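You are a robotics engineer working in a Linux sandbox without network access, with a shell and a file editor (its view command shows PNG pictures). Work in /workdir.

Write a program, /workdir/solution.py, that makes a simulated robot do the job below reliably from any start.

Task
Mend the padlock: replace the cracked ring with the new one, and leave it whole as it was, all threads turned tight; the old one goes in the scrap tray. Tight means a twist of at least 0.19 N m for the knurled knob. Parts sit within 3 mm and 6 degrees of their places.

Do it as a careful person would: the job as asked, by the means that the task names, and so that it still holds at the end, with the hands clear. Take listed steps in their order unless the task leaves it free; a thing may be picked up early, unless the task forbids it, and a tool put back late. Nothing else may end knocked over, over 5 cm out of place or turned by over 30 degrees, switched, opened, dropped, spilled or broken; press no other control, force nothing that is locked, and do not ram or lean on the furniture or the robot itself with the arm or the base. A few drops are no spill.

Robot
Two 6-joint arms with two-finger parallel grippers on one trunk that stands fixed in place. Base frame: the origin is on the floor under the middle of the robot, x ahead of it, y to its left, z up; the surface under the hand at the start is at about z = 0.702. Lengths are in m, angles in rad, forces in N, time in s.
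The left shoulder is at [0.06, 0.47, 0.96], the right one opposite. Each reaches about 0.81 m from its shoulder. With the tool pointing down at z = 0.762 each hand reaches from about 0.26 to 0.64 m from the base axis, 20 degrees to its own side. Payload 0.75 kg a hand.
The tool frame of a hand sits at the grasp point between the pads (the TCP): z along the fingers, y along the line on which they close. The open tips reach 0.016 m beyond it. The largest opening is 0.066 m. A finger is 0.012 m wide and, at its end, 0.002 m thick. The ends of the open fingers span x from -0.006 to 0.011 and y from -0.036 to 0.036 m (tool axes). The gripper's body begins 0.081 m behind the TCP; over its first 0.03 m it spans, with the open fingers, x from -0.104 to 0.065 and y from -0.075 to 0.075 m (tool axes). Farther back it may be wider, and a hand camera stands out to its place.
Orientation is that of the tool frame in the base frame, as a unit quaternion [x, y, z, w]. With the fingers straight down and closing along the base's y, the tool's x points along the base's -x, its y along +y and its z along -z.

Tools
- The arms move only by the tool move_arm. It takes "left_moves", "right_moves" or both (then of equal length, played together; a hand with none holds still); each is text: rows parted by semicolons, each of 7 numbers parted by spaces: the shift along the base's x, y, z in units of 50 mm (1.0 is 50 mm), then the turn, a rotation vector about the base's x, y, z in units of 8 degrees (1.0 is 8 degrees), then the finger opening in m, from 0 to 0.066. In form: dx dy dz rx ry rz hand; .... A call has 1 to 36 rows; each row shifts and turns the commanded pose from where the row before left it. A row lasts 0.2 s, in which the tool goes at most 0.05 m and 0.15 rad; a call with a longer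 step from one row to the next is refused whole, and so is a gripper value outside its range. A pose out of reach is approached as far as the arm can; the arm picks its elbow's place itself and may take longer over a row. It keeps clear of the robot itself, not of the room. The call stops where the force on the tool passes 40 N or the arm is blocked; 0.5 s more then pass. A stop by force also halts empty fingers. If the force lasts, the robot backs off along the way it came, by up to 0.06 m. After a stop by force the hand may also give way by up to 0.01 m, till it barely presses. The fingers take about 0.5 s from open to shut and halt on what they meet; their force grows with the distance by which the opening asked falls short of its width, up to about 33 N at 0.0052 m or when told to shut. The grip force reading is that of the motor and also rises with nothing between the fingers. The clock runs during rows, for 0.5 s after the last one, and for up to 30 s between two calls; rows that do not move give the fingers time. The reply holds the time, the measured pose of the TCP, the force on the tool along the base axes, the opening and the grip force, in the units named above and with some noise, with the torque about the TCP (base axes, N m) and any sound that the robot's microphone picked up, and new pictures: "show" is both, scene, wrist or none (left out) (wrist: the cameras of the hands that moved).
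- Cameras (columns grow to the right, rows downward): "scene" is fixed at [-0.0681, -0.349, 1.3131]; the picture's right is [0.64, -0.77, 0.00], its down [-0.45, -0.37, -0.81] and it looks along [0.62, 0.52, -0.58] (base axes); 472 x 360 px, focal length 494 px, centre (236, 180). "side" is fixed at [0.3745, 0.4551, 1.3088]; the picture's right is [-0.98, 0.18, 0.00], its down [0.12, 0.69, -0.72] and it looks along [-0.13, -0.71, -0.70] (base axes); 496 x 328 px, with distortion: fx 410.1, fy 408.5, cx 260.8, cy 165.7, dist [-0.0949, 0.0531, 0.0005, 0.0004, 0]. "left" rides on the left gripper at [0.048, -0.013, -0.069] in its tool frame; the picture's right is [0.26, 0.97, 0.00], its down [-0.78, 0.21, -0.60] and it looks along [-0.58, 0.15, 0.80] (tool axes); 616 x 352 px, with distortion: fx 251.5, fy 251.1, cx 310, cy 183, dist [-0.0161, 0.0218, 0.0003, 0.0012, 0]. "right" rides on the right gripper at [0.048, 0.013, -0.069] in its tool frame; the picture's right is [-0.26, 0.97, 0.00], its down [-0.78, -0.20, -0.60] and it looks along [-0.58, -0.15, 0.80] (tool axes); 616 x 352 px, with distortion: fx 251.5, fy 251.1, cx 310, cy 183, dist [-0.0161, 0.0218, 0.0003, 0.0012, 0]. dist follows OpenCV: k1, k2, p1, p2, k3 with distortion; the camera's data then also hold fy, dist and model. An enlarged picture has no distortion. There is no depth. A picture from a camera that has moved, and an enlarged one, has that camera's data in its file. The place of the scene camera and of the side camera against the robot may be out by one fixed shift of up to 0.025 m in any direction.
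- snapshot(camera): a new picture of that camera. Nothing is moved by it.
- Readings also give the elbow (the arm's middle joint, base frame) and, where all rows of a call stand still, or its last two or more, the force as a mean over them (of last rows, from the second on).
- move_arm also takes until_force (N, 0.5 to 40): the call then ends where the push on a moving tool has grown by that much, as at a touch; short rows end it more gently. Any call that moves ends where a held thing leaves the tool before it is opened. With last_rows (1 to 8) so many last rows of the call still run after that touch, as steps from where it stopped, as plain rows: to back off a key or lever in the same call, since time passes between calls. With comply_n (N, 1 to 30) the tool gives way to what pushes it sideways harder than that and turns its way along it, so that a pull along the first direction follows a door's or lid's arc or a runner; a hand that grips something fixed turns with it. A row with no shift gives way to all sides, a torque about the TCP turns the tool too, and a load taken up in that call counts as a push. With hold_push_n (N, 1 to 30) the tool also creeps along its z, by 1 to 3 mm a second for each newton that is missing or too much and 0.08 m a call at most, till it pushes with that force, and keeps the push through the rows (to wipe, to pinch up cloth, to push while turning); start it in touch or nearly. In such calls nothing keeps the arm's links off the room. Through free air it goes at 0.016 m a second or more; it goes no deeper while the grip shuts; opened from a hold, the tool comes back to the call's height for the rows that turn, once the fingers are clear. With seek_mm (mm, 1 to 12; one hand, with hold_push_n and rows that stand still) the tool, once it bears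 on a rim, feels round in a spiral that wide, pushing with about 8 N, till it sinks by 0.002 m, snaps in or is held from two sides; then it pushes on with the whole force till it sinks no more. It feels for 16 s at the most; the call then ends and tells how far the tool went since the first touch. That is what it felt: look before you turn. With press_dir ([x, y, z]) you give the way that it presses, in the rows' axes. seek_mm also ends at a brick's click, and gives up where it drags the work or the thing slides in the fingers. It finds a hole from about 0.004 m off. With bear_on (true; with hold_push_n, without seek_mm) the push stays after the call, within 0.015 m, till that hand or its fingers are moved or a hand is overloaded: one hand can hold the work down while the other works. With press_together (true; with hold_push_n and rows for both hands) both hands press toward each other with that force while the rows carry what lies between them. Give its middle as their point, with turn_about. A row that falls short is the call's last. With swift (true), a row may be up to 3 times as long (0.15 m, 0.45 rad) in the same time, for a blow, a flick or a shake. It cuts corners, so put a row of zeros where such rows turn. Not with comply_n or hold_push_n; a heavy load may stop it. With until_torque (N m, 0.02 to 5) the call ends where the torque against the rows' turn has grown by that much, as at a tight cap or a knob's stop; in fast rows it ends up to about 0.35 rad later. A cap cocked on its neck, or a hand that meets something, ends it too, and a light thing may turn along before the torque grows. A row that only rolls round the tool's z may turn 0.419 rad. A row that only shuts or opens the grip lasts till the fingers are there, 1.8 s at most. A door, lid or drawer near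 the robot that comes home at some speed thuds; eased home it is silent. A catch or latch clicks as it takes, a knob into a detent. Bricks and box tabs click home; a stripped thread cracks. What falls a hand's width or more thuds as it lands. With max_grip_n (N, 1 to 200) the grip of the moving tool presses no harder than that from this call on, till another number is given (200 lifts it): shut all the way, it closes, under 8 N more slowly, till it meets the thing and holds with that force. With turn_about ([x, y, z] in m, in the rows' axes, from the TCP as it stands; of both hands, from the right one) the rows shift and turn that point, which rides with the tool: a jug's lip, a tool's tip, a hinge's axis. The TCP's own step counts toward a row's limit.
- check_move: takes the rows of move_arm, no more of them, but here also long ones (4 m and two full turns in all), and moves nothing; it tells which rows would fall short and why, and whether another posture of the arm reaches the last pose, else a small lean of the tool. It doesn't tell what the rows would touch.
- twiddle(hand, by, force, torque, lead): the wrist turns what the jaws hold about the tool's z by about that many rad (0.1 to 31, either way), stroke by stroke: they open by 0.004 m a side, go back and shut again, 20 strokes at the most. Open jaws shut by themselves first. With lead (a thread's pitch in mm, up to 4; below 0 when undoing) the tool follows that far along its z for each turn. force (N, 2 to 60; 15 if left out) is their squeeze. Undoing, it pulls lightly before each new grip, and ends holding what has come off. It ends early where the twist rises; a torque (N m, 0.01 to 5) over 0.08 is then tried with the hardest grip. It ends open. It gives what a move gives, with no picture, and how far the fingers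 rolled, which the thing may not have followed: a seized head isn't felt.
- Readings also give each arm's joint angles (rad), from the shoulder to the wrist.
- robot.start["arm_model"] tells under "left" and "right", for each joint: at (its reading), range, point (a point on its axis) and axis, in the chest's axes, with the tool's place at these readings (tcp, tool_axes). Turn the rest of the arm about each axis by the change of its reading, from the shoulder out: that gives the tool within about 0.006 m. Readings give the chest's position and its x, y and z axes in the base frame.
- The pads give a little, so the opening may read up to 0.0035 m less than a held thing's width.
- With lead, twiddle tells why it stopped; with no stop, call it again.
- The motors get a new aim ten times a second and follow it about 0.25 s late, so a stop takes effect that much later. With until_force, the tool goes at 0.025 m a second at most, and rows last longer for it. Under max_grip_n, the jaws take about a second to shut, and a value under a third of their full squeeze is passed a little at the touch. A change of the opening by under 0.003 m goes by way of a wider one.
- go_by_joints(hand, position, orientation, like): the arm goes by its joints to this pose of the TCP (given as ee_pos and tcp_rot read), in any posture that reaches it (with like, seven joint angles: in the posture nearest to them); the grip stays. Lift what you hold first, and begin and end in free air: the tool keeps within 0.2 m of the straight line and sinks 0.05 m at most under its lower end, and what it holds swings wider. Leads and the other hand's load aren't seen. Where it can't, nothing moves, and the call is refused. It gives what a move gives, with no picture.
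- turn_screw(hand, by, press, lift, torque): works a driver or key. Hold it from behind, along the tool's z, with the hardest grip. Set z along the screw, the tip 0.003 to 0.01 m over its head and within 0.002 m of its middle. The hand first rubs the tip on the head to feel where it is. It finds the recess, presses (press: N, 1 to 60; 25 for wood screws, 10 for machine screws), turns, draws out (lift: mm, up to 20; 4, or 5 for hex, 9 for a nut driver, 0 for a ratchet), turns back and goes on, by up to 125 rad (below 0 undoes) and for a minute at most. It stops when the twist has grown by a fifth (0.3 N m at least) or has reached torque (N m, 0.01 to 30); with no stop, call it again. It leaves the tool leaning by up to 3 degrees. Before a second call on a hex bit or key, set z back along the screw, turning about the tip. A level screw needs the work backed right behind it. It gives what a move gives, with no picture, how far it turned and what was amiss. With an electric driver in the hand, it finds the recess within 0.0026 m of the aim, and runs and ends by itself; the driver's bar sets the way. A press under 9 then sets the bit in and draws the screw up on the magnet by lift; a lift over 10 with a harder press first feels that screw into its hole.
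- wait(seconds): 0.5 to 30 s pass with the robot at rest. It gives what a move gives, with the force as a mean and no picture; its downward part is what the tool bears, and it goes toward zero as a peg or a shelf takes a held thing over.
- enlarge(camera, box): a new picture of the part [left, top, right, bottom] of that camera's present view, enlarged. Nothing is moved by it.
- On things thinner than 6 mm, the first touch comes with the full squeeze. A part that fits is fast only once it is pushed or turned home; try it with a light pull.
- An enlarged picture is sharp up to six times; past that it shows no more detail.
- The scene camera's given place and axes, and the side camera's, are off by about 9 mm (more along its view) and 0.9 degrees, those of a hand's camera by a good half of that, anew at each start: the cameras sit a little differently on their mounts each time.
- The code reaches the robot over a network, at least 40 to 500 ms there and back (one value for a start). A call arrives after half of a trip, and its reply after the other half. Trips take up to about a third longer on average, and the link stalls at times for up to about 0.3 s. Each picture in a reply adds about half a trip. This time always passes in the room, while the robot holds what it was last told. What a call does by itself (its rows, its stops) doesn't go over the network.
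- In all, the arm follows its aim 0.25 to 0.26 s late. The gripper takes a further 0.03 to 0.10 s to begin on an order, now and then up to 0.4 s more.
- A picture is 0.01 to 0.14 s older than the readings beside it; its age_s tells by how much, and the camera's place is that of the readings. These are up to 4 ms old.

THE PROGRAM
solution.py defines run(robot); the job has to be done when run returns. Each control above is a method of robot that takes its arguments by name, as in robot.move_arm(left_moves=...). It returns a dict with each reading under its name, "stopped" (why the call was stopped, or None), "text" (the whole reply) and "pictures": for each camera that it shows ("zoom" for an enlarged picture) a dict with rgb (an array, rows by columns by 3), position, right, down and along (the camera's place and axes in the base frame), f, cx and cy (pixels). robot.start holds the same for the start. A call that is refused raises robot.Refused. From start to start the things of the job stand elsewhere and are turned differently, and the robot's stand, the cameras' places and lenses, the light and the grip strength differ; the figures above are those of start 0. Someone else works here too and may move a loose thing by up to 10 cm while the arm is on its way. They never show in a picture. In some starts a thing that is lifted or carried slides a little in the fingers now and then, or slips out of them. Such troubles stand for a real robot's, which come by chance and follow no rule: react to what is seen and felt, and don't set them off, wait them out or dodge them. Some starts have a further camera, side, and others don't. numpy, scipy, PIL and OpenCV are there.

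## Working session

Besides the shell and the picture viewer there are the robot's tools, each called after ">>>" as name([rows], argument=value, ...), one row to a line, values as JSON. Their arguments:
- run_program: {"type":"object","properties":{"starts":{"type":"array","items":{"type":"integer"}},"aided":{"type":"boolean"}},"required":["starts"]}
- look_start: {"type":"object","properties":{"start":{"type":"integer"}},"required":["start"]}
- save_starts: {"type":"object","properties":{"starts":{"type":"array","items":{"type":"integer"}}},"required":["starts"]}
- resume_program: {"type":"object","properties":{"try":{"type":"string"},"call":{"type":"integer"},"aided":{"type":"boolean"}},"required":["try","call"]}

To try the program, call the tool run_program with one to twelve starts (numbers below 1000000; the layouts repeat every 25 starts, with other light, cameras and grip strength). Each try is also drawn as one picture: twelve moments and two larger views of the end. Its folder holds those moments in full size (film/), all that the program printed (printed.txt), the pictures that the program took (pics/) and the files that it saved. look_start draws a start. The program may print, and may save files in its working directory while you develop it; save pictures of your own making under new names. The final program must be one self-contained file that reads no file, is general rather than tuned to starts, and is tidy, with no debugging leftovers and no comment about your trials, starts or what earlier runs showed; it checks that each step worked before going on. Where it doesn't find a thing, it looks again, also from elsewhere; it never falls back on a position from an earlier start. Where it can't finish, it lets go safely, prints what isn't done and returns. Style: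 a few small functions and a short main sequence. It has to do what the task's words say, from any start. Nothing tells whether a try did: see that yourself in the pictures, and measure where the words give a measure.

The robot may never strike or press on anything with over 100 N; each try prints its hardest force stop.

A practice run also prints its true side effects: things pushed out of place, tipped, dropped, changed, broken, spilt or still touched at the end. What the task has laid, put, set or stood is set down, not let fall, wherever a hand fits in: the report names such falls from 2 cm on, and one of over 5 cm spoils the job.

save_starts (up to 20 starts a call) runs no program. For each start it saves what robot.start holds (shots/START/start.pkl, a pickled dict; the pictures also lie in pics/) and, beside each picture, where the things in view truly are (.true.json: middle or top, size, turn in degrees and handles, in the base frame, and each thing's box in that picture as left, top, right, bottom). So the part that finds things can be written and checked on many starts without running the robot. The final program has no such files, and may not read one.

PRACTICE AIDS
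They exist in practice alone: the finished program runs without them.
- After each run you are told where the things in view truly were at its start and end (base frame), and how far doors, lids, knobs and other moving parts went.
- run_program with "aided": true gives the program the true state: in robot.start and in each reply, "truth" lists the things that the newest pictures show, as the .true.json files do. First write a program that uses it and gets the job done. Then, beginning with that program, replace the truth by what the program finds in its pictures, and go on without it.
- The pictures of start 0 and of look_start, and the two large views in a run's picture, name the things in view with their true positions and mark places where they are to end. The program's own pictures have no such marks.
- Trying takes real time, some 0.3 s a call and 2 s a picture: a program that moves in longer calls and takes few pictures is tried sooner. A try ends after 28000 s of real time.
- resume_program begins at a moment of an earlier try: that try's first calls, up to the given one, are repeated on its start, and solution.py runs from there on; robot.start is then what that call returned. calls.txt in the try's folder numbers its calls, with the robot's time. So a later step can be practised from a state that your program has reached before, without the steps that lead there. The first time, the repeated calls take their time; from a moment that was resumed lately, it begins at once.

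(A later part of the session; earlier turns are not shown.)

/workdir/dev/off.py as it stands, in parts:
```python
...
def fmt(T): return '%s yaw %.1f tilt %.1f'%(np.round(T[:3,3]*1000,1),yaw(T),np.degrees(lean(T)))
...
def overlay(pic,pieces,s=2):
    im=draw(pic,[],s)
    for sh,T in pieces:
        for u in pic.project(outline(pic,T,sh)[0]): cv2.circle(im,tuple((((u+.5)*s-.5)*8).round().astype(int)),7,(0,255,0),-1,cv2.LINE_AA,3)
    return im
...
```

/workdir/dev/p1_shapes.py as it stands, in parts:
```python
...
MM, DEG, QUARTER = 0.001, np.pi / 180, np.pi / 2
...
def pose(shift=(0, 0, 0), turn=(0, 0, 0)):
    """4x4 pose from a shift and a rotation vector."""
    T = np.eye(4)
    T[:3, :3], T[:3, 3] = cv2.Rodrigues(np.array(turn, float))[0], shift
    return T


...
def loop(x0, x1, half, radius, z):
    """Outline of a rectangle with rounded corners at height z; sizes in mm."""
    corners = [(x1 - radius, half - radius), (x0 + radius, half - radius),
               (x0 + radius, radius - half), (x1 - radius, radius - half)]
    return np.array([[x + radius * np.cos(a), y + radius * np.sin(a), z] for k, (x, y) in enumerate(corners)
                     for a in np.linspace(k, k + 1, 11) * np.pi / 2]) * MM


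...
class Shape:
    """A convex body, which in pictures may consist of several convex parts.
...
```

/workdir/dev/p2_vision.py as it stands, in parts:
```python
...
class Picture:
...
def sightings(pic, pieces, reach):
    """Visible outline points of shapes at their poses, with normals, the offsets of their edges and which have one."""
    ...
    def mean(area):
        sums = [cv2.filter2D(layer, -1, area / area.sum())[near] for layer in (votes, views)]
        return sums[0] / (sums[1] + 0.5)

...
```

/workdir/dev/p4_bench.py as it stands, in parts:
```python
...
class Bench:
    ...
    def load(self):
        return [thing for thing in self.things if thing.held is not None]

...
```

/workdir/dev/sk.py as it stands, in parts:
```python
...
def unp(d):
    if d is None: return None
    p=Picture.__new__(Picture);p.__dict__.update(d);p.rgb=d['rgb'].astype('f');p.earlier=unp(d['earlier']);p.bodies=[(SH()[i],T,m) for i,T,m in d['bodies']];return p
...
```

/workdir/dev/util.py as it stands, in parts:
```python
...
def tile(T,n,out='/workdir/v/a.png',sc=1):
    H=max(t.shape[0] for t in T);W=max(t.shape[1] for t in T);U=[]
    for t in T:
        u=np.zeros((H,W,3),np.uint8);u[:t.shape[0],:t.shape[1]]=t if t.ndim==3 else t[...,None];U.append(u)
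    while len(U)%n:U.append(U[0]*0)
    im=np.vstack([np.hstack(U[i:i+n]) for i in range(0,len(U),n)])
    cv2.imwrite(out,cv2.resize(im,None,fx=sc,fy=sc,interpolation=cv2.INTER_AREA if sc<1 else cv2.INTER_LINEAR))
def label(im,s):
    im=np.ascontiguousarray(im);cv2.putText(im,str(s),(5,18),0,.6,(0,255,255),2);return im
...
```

```bash
cd /workdir && df -h . | tail -1; ls -la runs/025_start*/log.pkl; cat l.sh dev/log.py dev/sk.py dev/c1.py; for s in 0 2 5 9 23; do echo == $s; uniq -c runs/025_start$s/printed.txt | head -30; done
```

```text
/dev/vda        252G   12G   70G  15% /
-rw-r--r-- 1 agent agent  264510963 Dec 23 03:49 runs/025_start0/log.pkl
-rw-r--r-- 1 agent agent   92720671 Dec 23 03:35 runs/025_start10/log.pkl
-rw-r--r-- 1 agent agent 1036138563 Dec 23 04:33 runs/025_start11/log.pkl
-rw-r--r-- 1 agent agent  552983965 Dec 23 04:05 runs/025_start12/log.pkl
-rw-r--r-- 1 agent agent 1058763547 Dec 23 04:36 runs/025_start18/log.pkl
-rw-r--r-- 1 agent agent  356342583 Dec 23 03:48 runs/025_start2/log.pkl
-rw-r--r-- 1 agent agent   34317424 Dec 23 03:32 runs/025_start4/log.pkl
-rw-r--r-- 1 agent agent  107313843 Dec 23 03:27 runs/025_start5/log.pkl
-rw-r--r-- 1 agent agent  754626331 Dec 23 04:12 runs/025_start9/log.pkl
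#!/bin/bash
python3 /workdir/dev/log.py "$@" | grep -v '# follow\|# learn\|frame T\|# lower ' | sed 's/move_arm //; s/  */ /g' | cut -c1-${W:-190}
import os;import sys;sys.path.insert(0,'/workdir/dev')
from util import *
A=[a for a in sys.argv[1:] if a[0]!='-'];L=load(A[0]);lo,hi=(int(A[1]),int(A[2])) if len(A)>2 else (0,1e9);c=L[0][1].get('first',0)
std=('time','left_','right_','chest','left joints allow','right joints allow')
def f(k,v):
    if isinstance(v,np.ndarray) and v.shape==(4,4): return '%s yaw %.1f tilt %.1f'%(np.round(v[:3,3]*1000,1),np.degrees(np.arctan2(v[1,0],v[0,0])),np.degrees(np.arccos(np.clip(v[2,2],-1,1))))
    if isinstance(v,np.ndarray) and v.shape==(6,) and k in('step','miss'): return '%s%s'%(np.round(v[:3]*1000,1),np.round(np.degrees(v[3:]),1))
    if isinstance(v,np.ndarray): return str(np.round(v*1000,1))
    if isinstance(v,float): return '%.4g'%v
    return str(v)
for n,k,r in L[1:]:
    if n not in('note','dots'): c+=1
    if not lo<=c<=hi or n=='dots': continue
    if n=='note':
        if '-q' in sys.argv and r['text'] in('settle','board'): continue
        print(c,'  #',r['text'],' '.join('%s=%s'%(a,f(a,b)) for a,b in k.items()))
    elif 'time' in r:
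        h='left' if 'left_moves' in k or k.get('hand')=='left' else 'right' if 'right_moves' in k or k.get('hand')=='right' else h
        extra=[l for l in r['text'].split('\n') if not l.startswith(std)]
        if '-m' in sys.argv or extra or r['stopped']: print(c,n,r['time'],h[0],r[h+'_ee_pos'],'F',r.get(h+'_mean force',r[h+'_force']),'M',r[h+'_wrist_torque'],'g',r[h+'_opening'],r[h+'_grip_force'],'j3 %.2f j6 %.2f'%(r[h+'_joint angles'][3],r[h+'_joint angles'][6]),r['stopped'] or '',extra or '')
    if '-t' in sys.argv and r.get('pictures'):
        print(c,'     T',' | '.join('%s %s %s/%s'%(t['name'].split()[-1 if t['name'][0] in 'kepms' else 0],t['centre'],t['yaw'],t['tilt']) for t in r.get('truth',[]) if t['name'].split()[-1 if t['name'][0] in 'kepms' else 0] in os.environ.get('T','knob frame')))
# rerun identify on logged seeks: sk.py RUN.START[:call] ...
exec(open('/workdir/dev/off.py').read())
import time
def unp(d):
    if d is None: return None
    p=Picture.__new__(Picture);p.__dict__.update(d);p.rgb=d['rgb'].astype('f');p.earlier=unp(d['earlier']);p.bodies=[(SH()[i],T,m) for i,T,m in d['bodies']];return p
def seeks(name):
    L=load(name,True);b=Bench(Fake(L[0][2]));c=L[0][1].get('first',0);tr={t['name']:t for t in L[0][2].get('truth') or []}
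    for n,k,r in L[1:]:
        if n not in('note','dots','dots0'): c+=1;tr.update({t['name']:t for t in r.get('truth') or []})
        if n=='dots0' and 'seek' in k:
            for t,d in zip(b.things,k['things']): t.__dict__.update(d);t.held=None
            b.frame=k['frame'];th=[t for t in b.things if t.name==k['seek']][0];t=tr.get(th.name.replace('knob','knurled knob'))
            yield c,b,th,[unp(p) for p in k['pics']],k['at'],t and ((t['centre']-np.r_[tr['mending board']['centre'][:2],.712])*1000).round().tolist()+[t['yaw'],t['tilt']]
if __name__=='__main__':
  I=[]
  for a in sys.argv[1:]:
    if a[0]=='-': continue
    name,*cs=a.split(':')
    for c,b,th,pics,at,t in seeks(name):
        if cs and str(c) not in cs[0].split(','): continue
        if at is None:
            NOTES.clear();list(b.likely(th,pics));print(name,c,th.name,'match',[(round(float(k['score']),2),(k['T'][:2,3]*1000).round().tolist()) for n,k in NOTES],'|',t)
            if '-p' in sys.argv: I+=[draw(p,[]) for p in pics]
            continue
        t0=time.time();s,T=b.identify(th,pics,at);DOTS.clear()
        print(name,c,th.name,len(pics),'at',(at*1000).round(),'%.2f'%s,fmt(T),'|',t,'%.0fs'%(time.time()-t0))
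        if '-p' in sys.argv: I+=[label(overlay(p,[(th.shape,T)],1),'%s %d'%(name,c)) for p in pics]
  if I: tile(I,3)
import sys;sys.path.insert(0,'/workdir/dev')
from show import *
T=[]
for a in sys.argv[1:]:
    if a[0]=='-': continue
    n,cs=a.split(':');P=pics(load(n))
    T+=[label(p[2],n+':'+str(p[0])) for p in P if str(p[0]) in cs.split(',')]
tile(T,2 if len(T)<5 else 3,sc=1.5 if len(T)<5 else 1)
== 0
      1 Trouble: DROPPED cracked ring at [-16. 106.  73.]
      1 Trouble: the knob does not go over the spindle
      1 Trouble: the cracked ring is not where it should be
      1 The padlock is mended.
== 2
      1 Trouble: DROPPED knob at [ -1.  -1. 128.]
      1 Trouble: DROPPED knob at [  9. -74.  61.]
      1 Trouble: stopped in row 8 (left hand): the held thing left the tool; the commanded pose is now the measured one
      1 Trouble: the cracked ring is not where it should be
      1 Trouble: the cracked ring is not to be found
      1 Trouble: the left arm is held up
      7 Trouble: row 1 steps farther than a row can; nothing moved
      1 Not done: scrap the cracked ring, fit the new ring, put the end plate back, screw the knob tight, see that the cracked ring is still in the tray
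== 5
      1 Trouble: DROPPED knob at [ 2. 40. 98.]
      1 Trouble: row 1 steps farther than a row can; nothing moved
      1 Trouble: row 4 steps farther than a row can; nothing moved
      2 Trouble: row 3 steps farther than a row can; nothing moved
     15 Trouble: row 1 steps farther than a row can; nothing moved
      1 Not done: take off the knob, take off the end plate, scrap the cracked ring, fit the new ring, put the end plate back, screw the knob tight, see that the cracked ring is still in the tray
== 9
      1 Trouble: DROPPED knob at [-4. 57. 77.]
      1 Trouble: DROPPED end plate at [ 10.  31. 118.]
      7 Trouble: the end plate is not to be found
      1 Trouble: the left arm is held up
     11 Trouble: row 1 steps farther than a row can; nothing moved
      1 Not done: take off the end plate, scrap the cracked ring, fit the new ring, put the end plate back, screw the knob tight, see that the cracked ring is still in the tray
== 23
      1 Trouble: the cracked ring is not where it should be
      1 Trouble: the cracked ring is not to be found
      2 Trouble: the left arm is held up
```

```bash
cd /workdir && export OMP_NUM_THREADS=1 OPENBLAS_NUM_THREADS=1; cat dev/util.py dev/off.py dev/show.py; ./l.sh 025.2 | grep -n 'STEP\|TROUBLE\|inspect\|set down\|lowered' | sed -n 20,100p
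```

```text
import pickle,numpy as np,cv2,glob
from scipy.spatial.transform import Rotation as Rot
np.set_printoptions(precision=4,suppress=True,linewidth=220)
J=[0,1,3,4,5,6]
def load(n,keep=False):
    n=str(n).split('.');f=glob.glob('/workdir/runs/%03d_%s/log.pkl'%(int(n[0]),'start'+n[1] if n[1:] else '*'))[0]; return [e for e in pickle.load(open(f,'rb')) if keep or e[0]!='dots0']
def fk(m,q,jac=False):
    R=np.eye(3);t=np.array([0,0,.96]);ax=[];pt=[]
    for a,j in zip(q,J):
        p=np.array(m['point'][j]);x=np.array(m['axis'][j]);x=x/np.linalg.norm(x)
        ax.append(R@x);pt.append(R@p+t)
        r=Rot.from_rotvec(x*(a-m['at'][j])).as_matrix()
        t=t+R@(p-r@p);R=R@r
    P=R@m['tcp']+t;Rt=Rot.from_matrix(R@np.array(m['tool_axes']).T).as_matrix()
    if jac: return P,Rt,np.array([np.r_[np.cross(a,P-p),a] for a,p in zip(ax,pt)]).T
    return P,Rt
def ik(m,p,R,q):
    q=np.array(q,float)
    for i in range(30):
        P,Rt,Jc=fk(m,q,True)
        e=np.r_[p-P,Rot.from_matrix(R@Rt.T).as_rotvec()]
        q+=np.linalg.solve(Jc.T@Jc+1e-7*np.eye(6),Jc.T@e)
        if abs(e).max()<1e-7:break
    return q

def tile(T,n,out='/workdir/v/a.png',sc=1):
    H=max(t.shape[0] for t in T);W=max(t.shape[1] for t in T);U=[]
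    for t in T:
        u=np.zeros((H,W,3),np.uint8);u[:t.shape[0],:t.shape[1]]=t if t.ndim==3 else t[...,None];U.append(u)
    while len(U)%n:U.append(U[0]*0)
    im=np.vstack([np.hstack(U[i:i+n]) for i in range(0,len(U),n)])
    cv2.imwrite(out,cv2.resize(im,None,fx=sc,fy=sc,interpolation=cv2.INTER_AREA if sc<1 else cv2.INTER_LINEAR))
def label(im,s):
    im=np.ascontiguousarray(im);cv2.putText(im,str(s),(5,18),0,.6,(0,255,255),2);return im
def scatter(x,y,c=None,title='',xr=None,yr=None,W=370,H=300):
    im=np.full((H,W,3),255,np.uint8);x=np.array(x,float);y=np.array(y,float)
    xr=xr or (x.min()-1e-9,x.max());yr=yr or (y.min()-1e-9,y.max())
    X=lambda v:int(30+(v-xr[0])/(xr[1]-xr[0])*(W-40));Y=lambda v:int(H-20-(v-yr[0])/(yr[1]-yr[0])*(H-40))
    for r,ax in((xr,0),(yr,1)):
        st=10**np.floor(np.log10((r[1]-r[0])/2));st*=5 if (r[1]-r[0])/st>16 else 2 if (r[1]-r[0])/st>8 else 1
        for v in np.arange(np.ceil(r[0]/st)*st,r[1]+1e-9,st):
            if ax: cv2.line(im,(30,Y(v)),(W-10,Y(v)),(210,)*3);cv2.putText(im,'%.3g'%v,(0,Y(v)+4),0,.38,(0,0,0))
            else: cv2.line(im,(X(v),20),(X(v),H-20),(210,)*3);cv2.putText(im,'%.3g'%v,(X(v)-8,H-5),0,.38,(0,0,0))
    col=cv2.applyColorMap((np.clip(np.zeros(len(x)) if c is None else c,0,1)*255).astype(np.uint8)[:,None],cv2.COLORMAP_JET)[:,0]
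    for a,b,k in zip(x,y,col): cv2.circle(im,(X(a),Y(b)),3,k.tolist(),-1)
    cv2.putText(im,title,(40,14),0,.5,(0,0,0));return im
# offline helpers: load the program's parts with dev hooks
import sys,json;sys.path.insert(0,'/workdir/dev')
from util import *
DOTS=[];NOTES=[]
def NOTE(n,**k): NOTES.append((n,k))
def DEBUG(pic,pixels,good): DOTS.append((pic,pixels,good))
for f in sorted(glob.glob('/workdir/dev/p[0-9]_*.py')): exec(compile(open(f).read(),f,'exec'))
def draw(pic,dots=None,s=1):
    im=cv2.resize(pic.rgb[...,::-1].astype(np.uint8),None,fx=s,fy=s)
    for p,px,good in (dots if dots is not None else [d for d in DOTS if d[0] is pic][-1:]):
        for u,g in zip(px,good): cv2.circle(im,tuple((((u+.5)*s-.5)*8).round().astype(int)),6,(0,255,0) if g else (0,0,255),-1,cv2.LINE_AA,3)
    return im
class Fake:
    def __init__(s,start): s.start=start
def truth(L,name,upto=None):
    for n,k,r in L[:upto][::-1]:
        for t in r.get('truth') or []:
            if t['name']==name: return t
def shot_truth(s):
    return {t['name']:t for f in sorted(glob.glob(f'/workdir/shots/{s}/pics/*.true.json')) for t in json.load(open(f))['things']}
def yaw(T): return np.degrees(np.arctan2(T[1,0],T[0,0]))
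def fmt(T): return '%s yaw %.1f tilt %.1f'%(np.round(T[:3,3]*1000,1),yaw(T),np.degrees(lean(T)))
class Halt(BaseException): pass
class Replay:
    """plays a log back to the program; raises Halt after call `upto`"""
    Refused=RuntimeError
    def __init__(s,L,upto=None):
        s.start=L[0][2];s.calls=[e for e in L[1:] if e[0] not in('note','dots')];s.c=0;s.upto=upto or len(s.calls)
    def __getattr__(s,n):
        def g(**k):
            if s.c>=s.upto: raise Halt()
            m,kk,r=s.calls[s.c];s.c+=1
            assert m==n,(s.c,m,n)
            return r
        return g
def overlay(pic,pieces,s=2):
    im=draw(pic,[],s)
    for sh,T in pieces:
        for u in pic.project(outline(pic,T,sh)[0]): cv2.circle(im,tuple((((u+.5)*s-.5)*8).round().astype(int)),7,(0,255,0),-1,cv2.LINE_AA,3)
    return im
def SAVE(*a): pass
def RESTORE(b): return False
def SKIP(*a): return False
def SH(): return [BOARD,POCKET,TRAY,RING,PLATE,KNOB]+TRAY_WALLS+FRAME+FINGERS+KNUCKLES
def problems(name):
    P=pickle.load(open('/workdir/dev/loc/%s.pkl'%name,'rb'))
    for p in P:
        d=p['pic'];pic=Picture.__new__(Picture);pic.__dict__.update(d);pic.rgb=d['rgb'].astype('f');pic.bodies=[(SH()[i],T,m) for i,T,m in d['bodies']];p['pic']=pic;p['name']=name
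    return P
def crop(pic,pieces,at,half=70,s=4):
    im=overlay(pic,pieces,s);u=(pic.project(at)*s).astype(int)
    return cv2.getRectSubPix(im,(2*half*s,2*half*s),(float(u[0]),float(u[1])))
def SEEK(*a): pass
import sys;sys.path.insert(0,'/workdir/dev')
from util import *
# usage: show.py run [first last] -> v/a.png of pictures with fit dots
def pics(L):
    out=[];c=L[0][1].get('first',0)
    for n,k,r in L:
        if n not in('note','dots','start'): c+=1
        if n!='start':
            for cam,p in (r.get('pictures') or {}).items(): out.append([c,cam,p['rgb'][:,:,::-1].copy()])
        if n=='dots' and out and '-n' not in sys.argv:
            for u,g in zip(k['pixels'],k['good']): cv2.circle(out[-1][2],tuple((u*8).round().astype(int)),5,(0,255,0) if g else (0,0,255),-1,cv2.LINE_AA,3)
    return out
if __name__=='__main__':
    A=[a for a in sys.argv[1:] if a[0]!='-'];L=load(A[0]);P=pics(L)
    if len(A)==3: P=[p for p in P if int(A[1])<=p[0]<=int(A[2])]
    elif len(A)==2: P=[p for p in P if str(p[0]) in A[1].split(',')]
    T=[]
    for c,cam,im in P[:20]:
        t=np.zeros((360,616,3),np.uint8);t[:im.shape[0],:im.shape[1]]=im[:360,:616];cv2.putText(t,str(c),(5,18),0,.6,(0,255,255),2);T.append(t)
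    n=1 if len(T)<2 else 2 if len(T)<5 else 3 if len(T)<16 else 4
    while len(T)%n:T.append(T[0]*0)
    im=np.vstack([np.hstack(T[i:i+n]) for i in range(0,len(T),n)])
    if n==4: im=cv2.resize(im,None,fx=.75,fy=.75,interpolation=cv2.INTER_AREA)
    cv2.imwrite('/workdir/v/a.png',im)
102:159 # TROUBLE why=DROPPED knob at [ 9. -74. 61.]
103:159 # STEP step=set_aside thing=knob
104:170 # inspect thing=knob share=0.6444 T=[ 9.6 -75. 11. ] yaw 90.4 tilt 0.0
105:170 # STEP step=set_aside thing=end plate
106:173 # inspect thing=end plate step=[-0.8 -0.5 0.5][-0. 0. 1.5] share=0.8807 T=[18.2 -0.5 65.5] yaw 1.5 tilt 0.0
116:179 # TROUBLE why=stopped in row 8 (left hand): the held thing left the tool; the commanded pose is now the measured one
117:179 # STEP step=set_aside thing=end plate
118:188 # inspect thing=end plate share=0.7221 T=[18.4 0.1 64. ] yaw 2.5 tilt 0.0
119:191 # inspect thing=end plate step=[ 0.2 -0. 1.2][ 0. -0.1 -0.5] share=0.8905 T=[18.6 0.1 65.2] yaw 2.0 tilt 0.1
129:198 # inspect thing=end plate step=[0.7 0.1 0.1][-0.3 -0.1 -0.1] share=0.7988 T=[ 18.2 0.2 117.4] yaw 1.8 tilt 0.5
131:199 # set down T=[ 0. 130. 4.3] yaw 0.1 tilt 0.5 tool=[ 2.8 129.9 18.2] yaw -180.0 tilt 180.0
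134:205 # lowered miss=[-1.3 0.8 -1.9][ 0.1 0.5 -0.2]
135:209 # inspect thing=end plate step=[-0.4 -0. 0.3][ 0. 0. -0.] share=0.8339 T=[ 1. 129.1 4.3] yaw 0.2 tilt 0.0
136:209 # STEP step=set_aside thing=end plate
137:209 # STEP step=scrap thing=cracked ring
138:212 # inspect thing=cracked ring step=[-0.2 -0.3 0. ][0.1 0.3 0.2] share=0.9088 T=[-0.2 -0.3 54. ] yaw 0.2 tilt 0.4
147:219 # inspect thing=cracked ring step=[-0.2 0.2 0.6][-0.2 0.2 0.4] share=0.8166 T=[-1.3 1.1 94.1] yaw 0.6 tilt 0.6
149:222 # inspect thing=scrap tray step=[-0.5 -1. 0. ][ 0. 0.2 -0.1] share=0.8966 T=[-85.4 -18.7 16.1] yaw 3.7 tilt 2.0
150:222 # set down T=[-85.3 -18.5 16.2] yaw 6.4 tilt 0.4 tool=[-81.4 -18.6 28.4] yaw -180.0 tilt 180.0
153:227 # lowered miss=[-1.2 0.8 -0. ][0.4 0.3 0.1]
154:231 # inspect thing=cracked ring step=[-0.6 0.1 -4.6][-0.3 1. 0.6] share=-0.02276 T=[-84.6 -19.3 10.9] yaw 6.9 tilt 1.1
155:231 # TROUBLE why=the cracked ring is not where it should be
156:231 # STEP step=scrap thing=cracked ring
157:245 # inspect thing=cracked ring share=0.216 T=[-84.3 -18.2 9.5] yaw -135.0 tilt 15.7
159:261 # inspect thing=cracked ring share=0.07604 T=[-4.6 71. 17.9] yaw -32.2 tilt 80.1
161:270 # inspect thing=cracked ring share=0.1637 T=[77.6 17.6 20. ] yaw 22.2 tilt 98.1
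163:279 # inspect thing=cracked ring share=0.08187 T=[-23.4 125. 18.1] yaw 134.0 tilt 20.8
165:289 # inspect thing=cracked ring share=0.1001 T=[ 20.2 -19.4 35.7] yaw -100.8 tilt 96.4
166:298 # inspect thing=cracked ring share=0.06587 T=[37.5 17.8 65.5] yaw 95.0 tilt 85.5
169:323 # inspect thing=cracked ring share=0.2441 T=[-83.7 -23.1 12.1] yaw 3.0 tilt 165.2
171:336 # inspect thing=cracked ring share=0.2636 T=[-37. -7.9 22.5] yaw 170.6 tilt 74.5
173:345 # inspect thing=cracked ring share=0.0862 T=[11. 82.1 34.6] yaw 24.4 tilt 91.6
175:354 # inspect thing=cracked ring share=0.1533 T=[ 4.2 -42.1 29.1] yaw 100.8 tilt 106.9
176:364 # inspect thing=cracked ring share=0.2359 T=[-3.1 55.2 26.7] yaw 46.5 tilt 19.4
177:364 # TROUBLE why=the cracked ring is not to be found
178:364 # STEP step=scrap thing=cracked ring
179:376 # inspect thing=cracked ring share=0.362 T=[-82.6 -21.5 9.2] yaw 134.8 tilt 31.7
181:392 # inspect thing=cracked ring share=0 T=[-6.4 69.8 4.1] yaw 4.4 tilt 7.1
183:402 # inspect thing=cracked ring share=0.143 T=[38.4 3.3 16.6] yaw 49.6 tilt 17.2
185:411 # inspect thing=cracked ring share=0.1009 T=[ 14.4 -20.5 45. ] yaw -140.1 tilt 86.8
187:420 # inspect thing=cracked ring share=0.1073 T=[-13.2 125.8 22.2] yaw -91.8 tilt 50.3
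188:430 # inspect thing=cracked ring share=0.08744 T=[-4.7 27.7 70.4] yaw 87.4 tilt 19.9
190:449 # inspect thing=cracked ring share=0.3953 T=[-82.2 -21. 17.9] yaw -177.5 tilt 10.3
192:463 # inspect thing=cracked ring share=0.161 T=[-22.1 24.2 55.7] yaw 0.9 tilt 19.6
194:473 # inspect thing=cracked ring share=0.1106 T=[ 31.5 -38.8 32.1] yaw 90.6 tilt 87.9
197:474 # TROUBLE why=the left arm is held up
198:474 # STEP step=scrap thing=cracked ring
199:488 # inspect thing=cracked ring share=0.2363 T=[-84.8 -18.1 10.4] yaw 46.5 tilt 11.1
201:503 # inspect thing=cracked ring share=0.08625 T=[-9.4 73.9 25.4] yaw 132.3 tilt 83.0
203:513 # inspect thing=cracked ring share=0.05257 T=[ 29.3 -12.3 32.3] yaw -132.1 tilt 12.5
205:523 # inspect thing=cracked ring share=0.09515 T=[-20.7 131.2 10.6] yaw 170.5 tilt 27.5
207:533 # inspect thing=cracked ring share=0.07589 T=[ 22.1 -69.1 29.3] yaw -51.5 tilt 44.9
208:543 # inspect thing=cracked ring share=0.209 T=[ 2.7 25.5 69. ] yaw -112.3 tilt 93.8
210:562 # inspect thing=cracked ring share=0.1779 T=[-87.9 -32. 30. ] yaw 156.5 tilt 90.4
213:572 # TROUBLE why=row 1 steps farther than a row can; nothing moved
214:572 # STEP step=scrap thing=cracked ring
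215:574 # TROUBLE why=row 1 steps farther than a row can; nothing moved
216:574 # STEP step=scrap thing=cracked ring
217:575 # TROUBLE why=row 1 steps farther than a row can; nothing moved
218:575 # STEP step=scrap thing=cracked ring
219:576 # TROUBLE why=row 1 steps farther than a row can; nothing moved
220:576 # STEP step=scrap thing=cracked ring
221:577 # TROUBLE why=row 1 steps farther than a row can; nothing moved
222:577 # STEP step=scrap thing=cracked ring
223:578 # TROUBLE why=row 1 steps farther than a row can; nothing moved
224:578 # STEP step=scrap thing=cracked ring
225:579 # TROUBLE why=row 1 steps farther than a row can; nothing moved
226:579 # STEP step=withdraw thing=
```

```bash
cd /workdir && export OMP_NUM_THREADS=1 OPENBLAS_NUM_THREADS=1; T="tray cracked board" ./l.sh 025.2 0 232 -t | grep -i 'tray' | awk '!s[$0]++' | cut -c1-220 | sed -n '1,6p;$p'; T="tray cracked board" ./l.sh 025.2 0 232 | grep -i 'tray';  python3 dev/c1.py 025.2:221,222,230,231
```

```text
1 T cracked [0.425, 0.15, 0.766] -90.0/0 | tray [0.341, 0.132, 0.723] -176.0/0 | board [0.425, 0.15, 0.711] -90.0/0
2 T cracked [0.425, 0.15, 0.766] -90.0/0 | tray [0.341, 0.132, 0.723] -176.0/0 | board [0.425, 0.15, 0.711] -90.0/0
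3 T cracked [0.425, 0.15, 0.766] -90.0/0 | tray [0.341, 0.132, 0.723] -176.0/0 | board [0.425, 0.15, 0.711] -90.0/0
4 T cracked [0.425, 0.15, 0.766] -90.0/0 | tray [0.341, 0.132, 0.723] -176.0/0 | board [0.425, 0.15, 0.711] -90.0/0
9 T cracked [0.425, 0.15, 0.766] -90.0/0 | tray [0.341, 0.132, 0.723] -176.0/0 | board [0.425, 0.15, 0.711] -90.0/0
11 T cracked [0.425, 0.15, 0.766] -90.0/0 | board [0.425, 0.15, 0.711] -90.0/0 | tray [0.341, 0.132, 0.723] -176.0/0
231 T cracked [0.34, 0.131, 0.722] -82.0/0 | tray [0.341, 0.132, 0.723] -176.0/0 | board [0.425, 0.15, 0.711] -90.0/0
19 # inspect thing=scrap tray share=0.8303 T=[-84.9 -17.7 16. ] yaw 3.8 tilt 2.2
222 # inspect thing=scrap tray step=[-0.5 -1. 0. ][ 0. 0.2 -0.1] share=0.8966 T=[-85.4 -18.7 16.1] yaw 3.7 tilt 2.0
```

View /workdir/v/a.png

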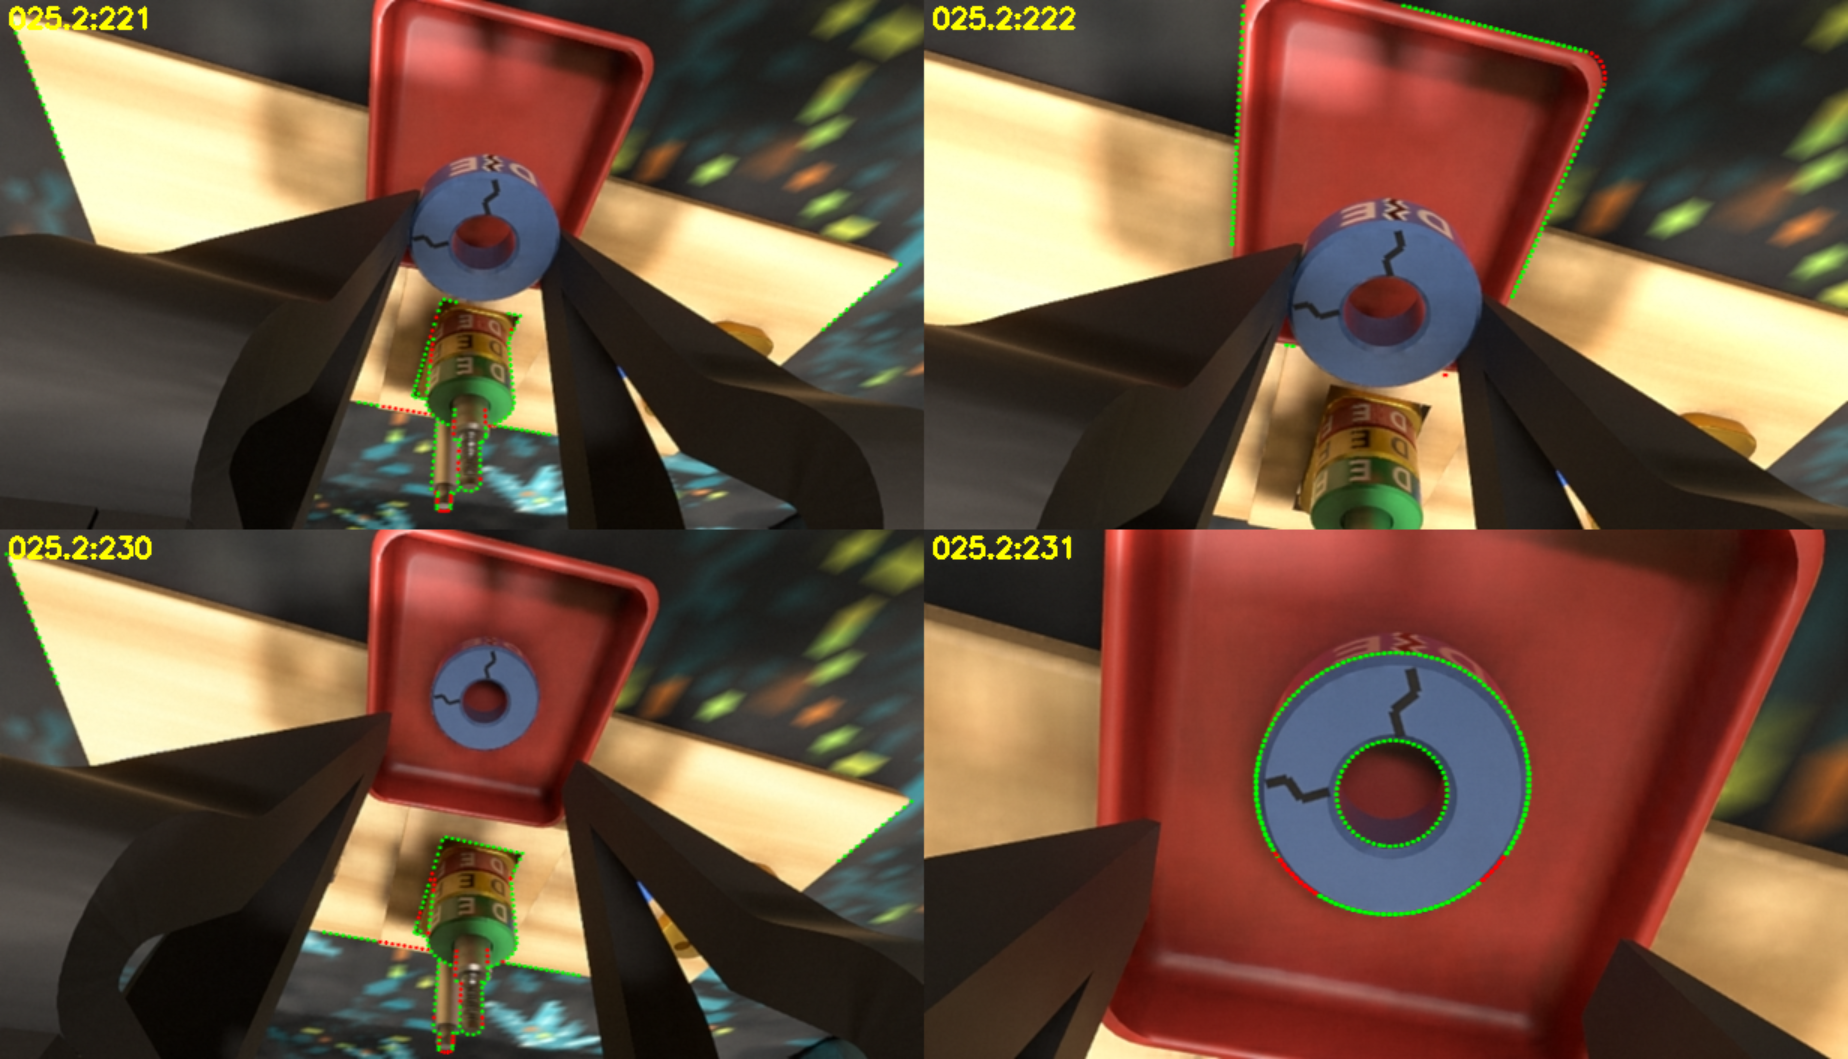

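```bash
cd /workdir && export OMP_NUM_THREADS=1 OPENBLAS_NUM_THREADS=1; cat > dev/tr1.py <<'E'
exec(open('/workdir/dev/sk.py').read().split("if __name__")[0])
out=[]
for name in ['024.%d'%s for s in (3,6,7,8,18,20,21,23,24,19,1,11)]+['025.%d'%s for s in (0,2,5,10)]:
    try: L=load(name,True)
    except Exception as e: print(name,e);continue
    tr={t['name']:t for t in L[0][2].get('truth') or []}
    for n,k,r in L[1:]:
        if n not in('note','dots','dots0'): tr.update({t['name']:t for t in r.get('truth') or []})
        if n=='dots0' and k.get('seek')=='scrap tray' and k['at'] is not None:
            out.append((name,k['pics'],k['at'],tr['scrap tray'],tr['mending board']));print(name,tr['scrap tray'],tr['mending board']['yaw']);break
    print('   ',[fmt(k['T']) for n,k,r in L if n=='note' and r['text']=='inspect' and k['thing']=='scrap tray'][:4])
    del L
pickle.dump(out,open('/workdir/dev/trays.pkl','wb'))
E
python3 dev/tr1.py | cut -c1-330
```

```text
024.3 {'name': 'scrap tray', 'centre': [0.425, -0.015, 0.723], 'size': [0.085, 0.075, 0.022], 'yaw': -90.0, 'tilt': 0, 'foot_top_z': [0.712, 0.734]} -90.0
    ['[   0.1 -115.5   11. ] yaw -89.8 tilt 0.0', '[   1.8 -115.4   11.2] yaw -90.4 tilt 0.0', '[   0.  -115.7   11.5] yaw -90.2 tilt 0.0']
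024.6 {'name': 'scrap tray', 'centre': [0.47, 0.18, 0.723], 'size': [0.085, 0.075, 0.022], 'yaw': 90.0, 'tilt': 0, 'foot_top_z': [0.712, 0.734]} -90.0
    ['[-54.4  78.1  11. ] yaw 90.4 tilt 0.0', '[-54.8  80.1  10.4] yaw 90.4 tilt 0.1', '[-56.2  80.7  10.1] yaw 90.6 tilt 0.4']
024.7 {'name': 'scrap tray', 'centre': [0.425, 0.035, 0.723], 'size': [0.085, 0.075, 0.022], 'yaw': -90.0, 'tilt': 0, 'foot_top_z': [0.712, 0.734]} -90.0
    ['[   0.1 -114.6   11. ] yaw -90.1 tilt 0.0', '[   0.4 -115.3   10.5] yaw -90.1 tilt 0.1', '[  -1.1 -114.8   10.3] yaw -90.0 tilt 0.3']
024.8 {'name': 'scrap tray', 'centre': [0.496, -0.147, 0.723], 'size': [0.085, 0.075, 0.022], 'yaw': -54.0, 'tilt': 0, 'foot_top_z': [0.712, 0.734]} -90.0
    ['[ 22.  -98.9  11. ] yaw -53.8 tilt 0.0', '[ 22.4 -96.2  10.7] yaw -53.4 tilt 0.1', '[ 19.3 -97.    9.3] yaw -53.7 tilt 0.2']
024.18 {'name': 'scrap tray', 'centre': [0.475, -0.165, 0.723], 'size': [0.085, 0.075, 0.022], 'yaw': -90.0, 'tilt': 0, 'foot_top_z': [0.712, 0.734]} -90.0
    ['[   7.  -118.7    2.8] yaw 0.3 tilt 1.5', '[  11.1 -118.3    2.7] yaw -3.2 tilt 1.6', '[   7.5 -116.8   11. ] yaw -95.5 tilt 0.0', '[  10.2 -116.9   10.9] yaw -95.5 tilt 0.0']
024.20 {'name': 'scrap tray', 'centre': [0.475, -0.065, 0.723], 'size': [0.085, 0.075, 0.022], 'yaw': -90.0, 'tilt': 0, 'foot_top_z': [0.712, 0.734]} -90.0
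    ['[   1.7 -116.8   11. ] yaw -89.9 tilt 0.0', '[  -0.1 -114.6   10.4] yaw -90.2 tilt 0.1', '[   0.9 -114.    11.4] yaw -89.9 tilt 0.2']
024.21 {'name': 'scrap tray', 'centre': [0.475, -0.065, 0.723], 'size': [0.085, 0.075, 0.022], 'yaw': -90.0, 'tilt': 0, 'foot_top_z': [0.712, 0.734]} -90.0
    ['[   0. -116.   11.] yaw -90.1 tilt 0.0', '[   0.7 -115.7   11.1] yaw -89.9 tilt 0.3', '[   0.5 -114.3   11.6] yaw -89.7 tilt 0.2']
024.23 {'name': 'scrap tray', 'centre': [0.365, 0.133, 0.723], 'size': [0.085, 0.075, 0.022], 'yaw': -2.0, 'tilt': 0, 'foot_top_z': [0.712, 0.734]} -90.0
    ['[-58.5 134.7   8.6] yaw -1.4 tilt 5.1']
024.24 {'name': 'scrap tray', 'centre': [0.53, 0.065, 0.723], 'size': [0.085, 0.075, 0.022], 'yaw': -180.0, 'tilt': 0, 'foot_top_z': [0.712, 0.734]} -90.0
    ['[ 55.4 -83.9  11. ] yaw 0.4 tilt 0.0', '[ 56.5 -85.3  10.6] yaw 0.5 tilt 0.1', '[ 57.1 -87.3  11.1] yaw -0.0 tilt 0.1']
024.19 list index out of range
024.1 {'name': 'scrap tray', 'centre': [0.318, 0.063, 0.72], 'size': [0.085, 0.075, 0.022], 'yaw': 97.0, 'tilt': 9, 'foot_top_z': [0.702, 0.737]} -90.0
    ['[-106.5   62.8    6.9] yaw -83.3 tilt 9.4', '[-107.2   63.6    7.5] yaw -83.7 tilt 9.2', '[-108.1   62.3    6.9] yaw -83.3 tilt 9.2']
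024.11 list index out of range
025.0 {'name': 'scrap tray', 'centre': [0.408, 0.053, 0.723], 'size': [0.085, 0.075, 0.022], 'yaw': -151.0, 'tilt': 0, 'foot_top_z': [0.712, 0.734]} -90.0
    ['[-17.5 102.5  14.9] yaw 28.3 tilt 1.1', '[-16.4 103.2  16. ] yaw 28.5 tilt 0.8', '[-17.2 103.5  16.9] yaw 28.9 tilt 0.9', '[-17.1 103.4  17.3] yaw 28.9 tilt 0.9']
025.2 {'name': 'scrap tray', 'centre': [0.341, 0.132, 0.723], 'size': [0.085, 0.075, 0.022], 'yaw': -176.0, 'tilt': 0, 'foot_top_z': [0.712, 0.734]} -90.0
    ['[-84.9 -17.7  16. ] yaw 3.8 tilt 2.2', '[-85.4 -18.7  16.1] yaw 3.7 tilt 2.0']
025.5 {'name': 'scrap tray', 'centre': [0.425, 0.035, 0.723], 'size': [0.085, 0.075, 0.022], 'yaw': -90.0, 'tilt': 0, 'foot_top_z': [0.712, 0.734]} -90.0
    ['[  -0.5 -114.6   15.5] yaw 90.2 tilt 0.9']
025.10 {'name': 'scrap tray', 'centre': [0.332, 0.249, 0.722], 'size': [0.085, 0.075, 0.022], 'yaw': -144.0, 'tilt': 9, 'foot_top_z': [0.702, 0.742]} -90.0
    ['[-93.8 148.4  15.2] yaw 35.6 tilt 9.7', '[-94.5 148.9  15. ] yaw 35.7 tilt 9.7', '[-93.1 149.7  14.1] yaw 36.2 tilt 9.6']
```

```bash
cd /workdir && export OMP_NUM_THREADS=1 OPENBLAS_NUM_THREADS=1; cat > dev/tr2.py <<'E'
exec(open('/workdir/dev/sk.py').read().split("if __name__")[0])
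D=pickle.load(open('/workdir/dev/trays.pkl','rb'))
S=Shape('red', [loop(-42.5, 42.5, 37.5, 5, z) for z in (-11, 11)])
I=[]
for name,pics,at,t,b in D:
    if name not in('024.18','024.23','025.5'): continue
    T=pose(t['centre']-np.r_[b['centre'][:2],.712],[0,0,t['yaw']*DEG])
    for p in pics:
        p=unp(p);I.append(label(overlay(p,[(S,T)],2)[:,200:1050],name))
tile(I,3,sc=.75)
E
python3 dev/tr2.py
```

```text
(no output)
```

View /workdir/v/a.png

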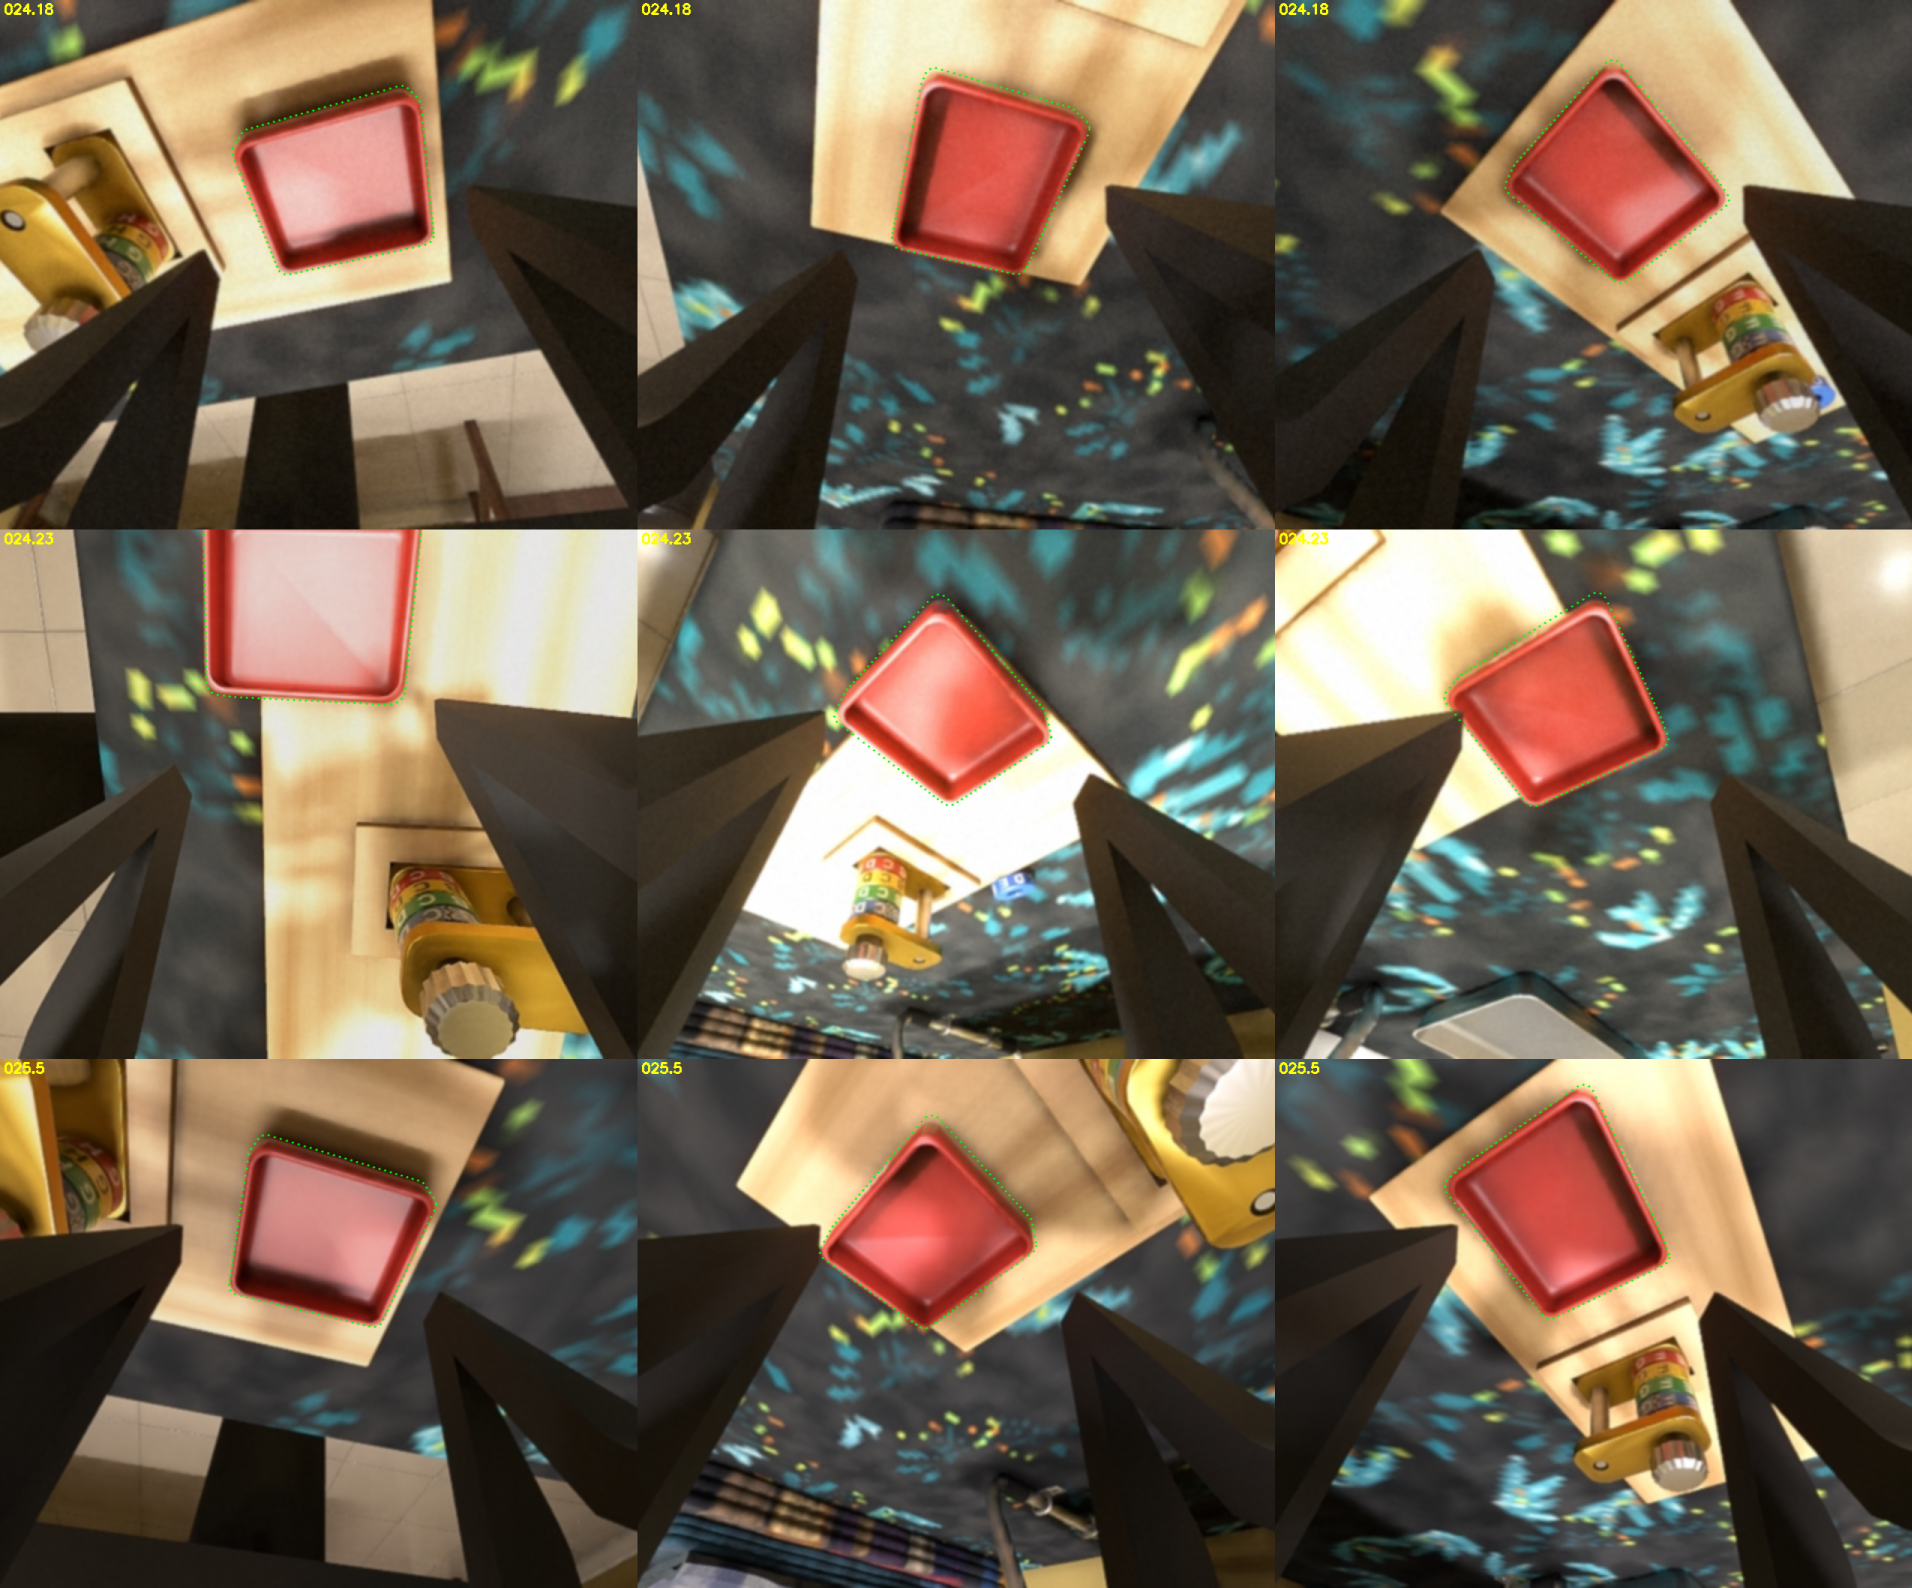

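```bash
cd /workdir && export OMP_NUM_THREADS=1 OPENBLAS_NUM_THREADS=1; cat > dev/tr3.py <<'E'
exec(open('/workdir/dev/sk.py').read().split("if __name__")[0])
from scipy.optimize import minimize
D=pickle.load(open('/workdir/dev/trays.pkl','rb'))
P=[(unp(p),pose(t['centre']-np.r_[b['centre'][:2],.712],[0,0,t['yaw']*DEG])) for name,pics,at,t,b in D if t['tilt']==0 for p in pics]
def mk(x): return Shape('red',[loop(-42.5+d,42.5-d,37.5-d,max(r,.5),z) for d,r,z in (x[:3],x[3:6])])
def res(x):
    S=mk(x);o=[]
    for p,T in P:
        pts,n,off,f=sightings(p,[(S,T)],5);o.append(np.where(f,np.minimum(off**2,4),4))
    return np.concatenate(o).mean()
for x in ([0,5,11,0,5,-11],[1,6,9,1,6,-9],[0.5,6,10,1,6,-8],[0,6,10,2,6,-8]): print(x,res(x))
r=minimize(res,[0.5,6,10,1,6,-8],method='Nelder-Mead',options=dict(maxfev=250,initial_simplex=np.vstack([np.zeros(6),np.eye(6)*1.5])+[0.5,6,10,1,6,-8]));print(r.x,r.fun)
E
time python3 dev/tr3.py
```

```text
[0, 5, 11, 0, 5, -11] 1.426890764900055
[1, 6, 9, 1, 6, -9] 2.2457563760336
[0.5, 6, 10, 1, 6, -8] 1.3236975369076192
[0, 6, 10, 2, 6, -8] 1.1771899223177476
[-0.2362  8.4023 10.6762  1.0449  5.5337 -8.4591] 0.7910065014547614
real	0m27.319s
user	0m24.765s
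sys	0m0.135s
```

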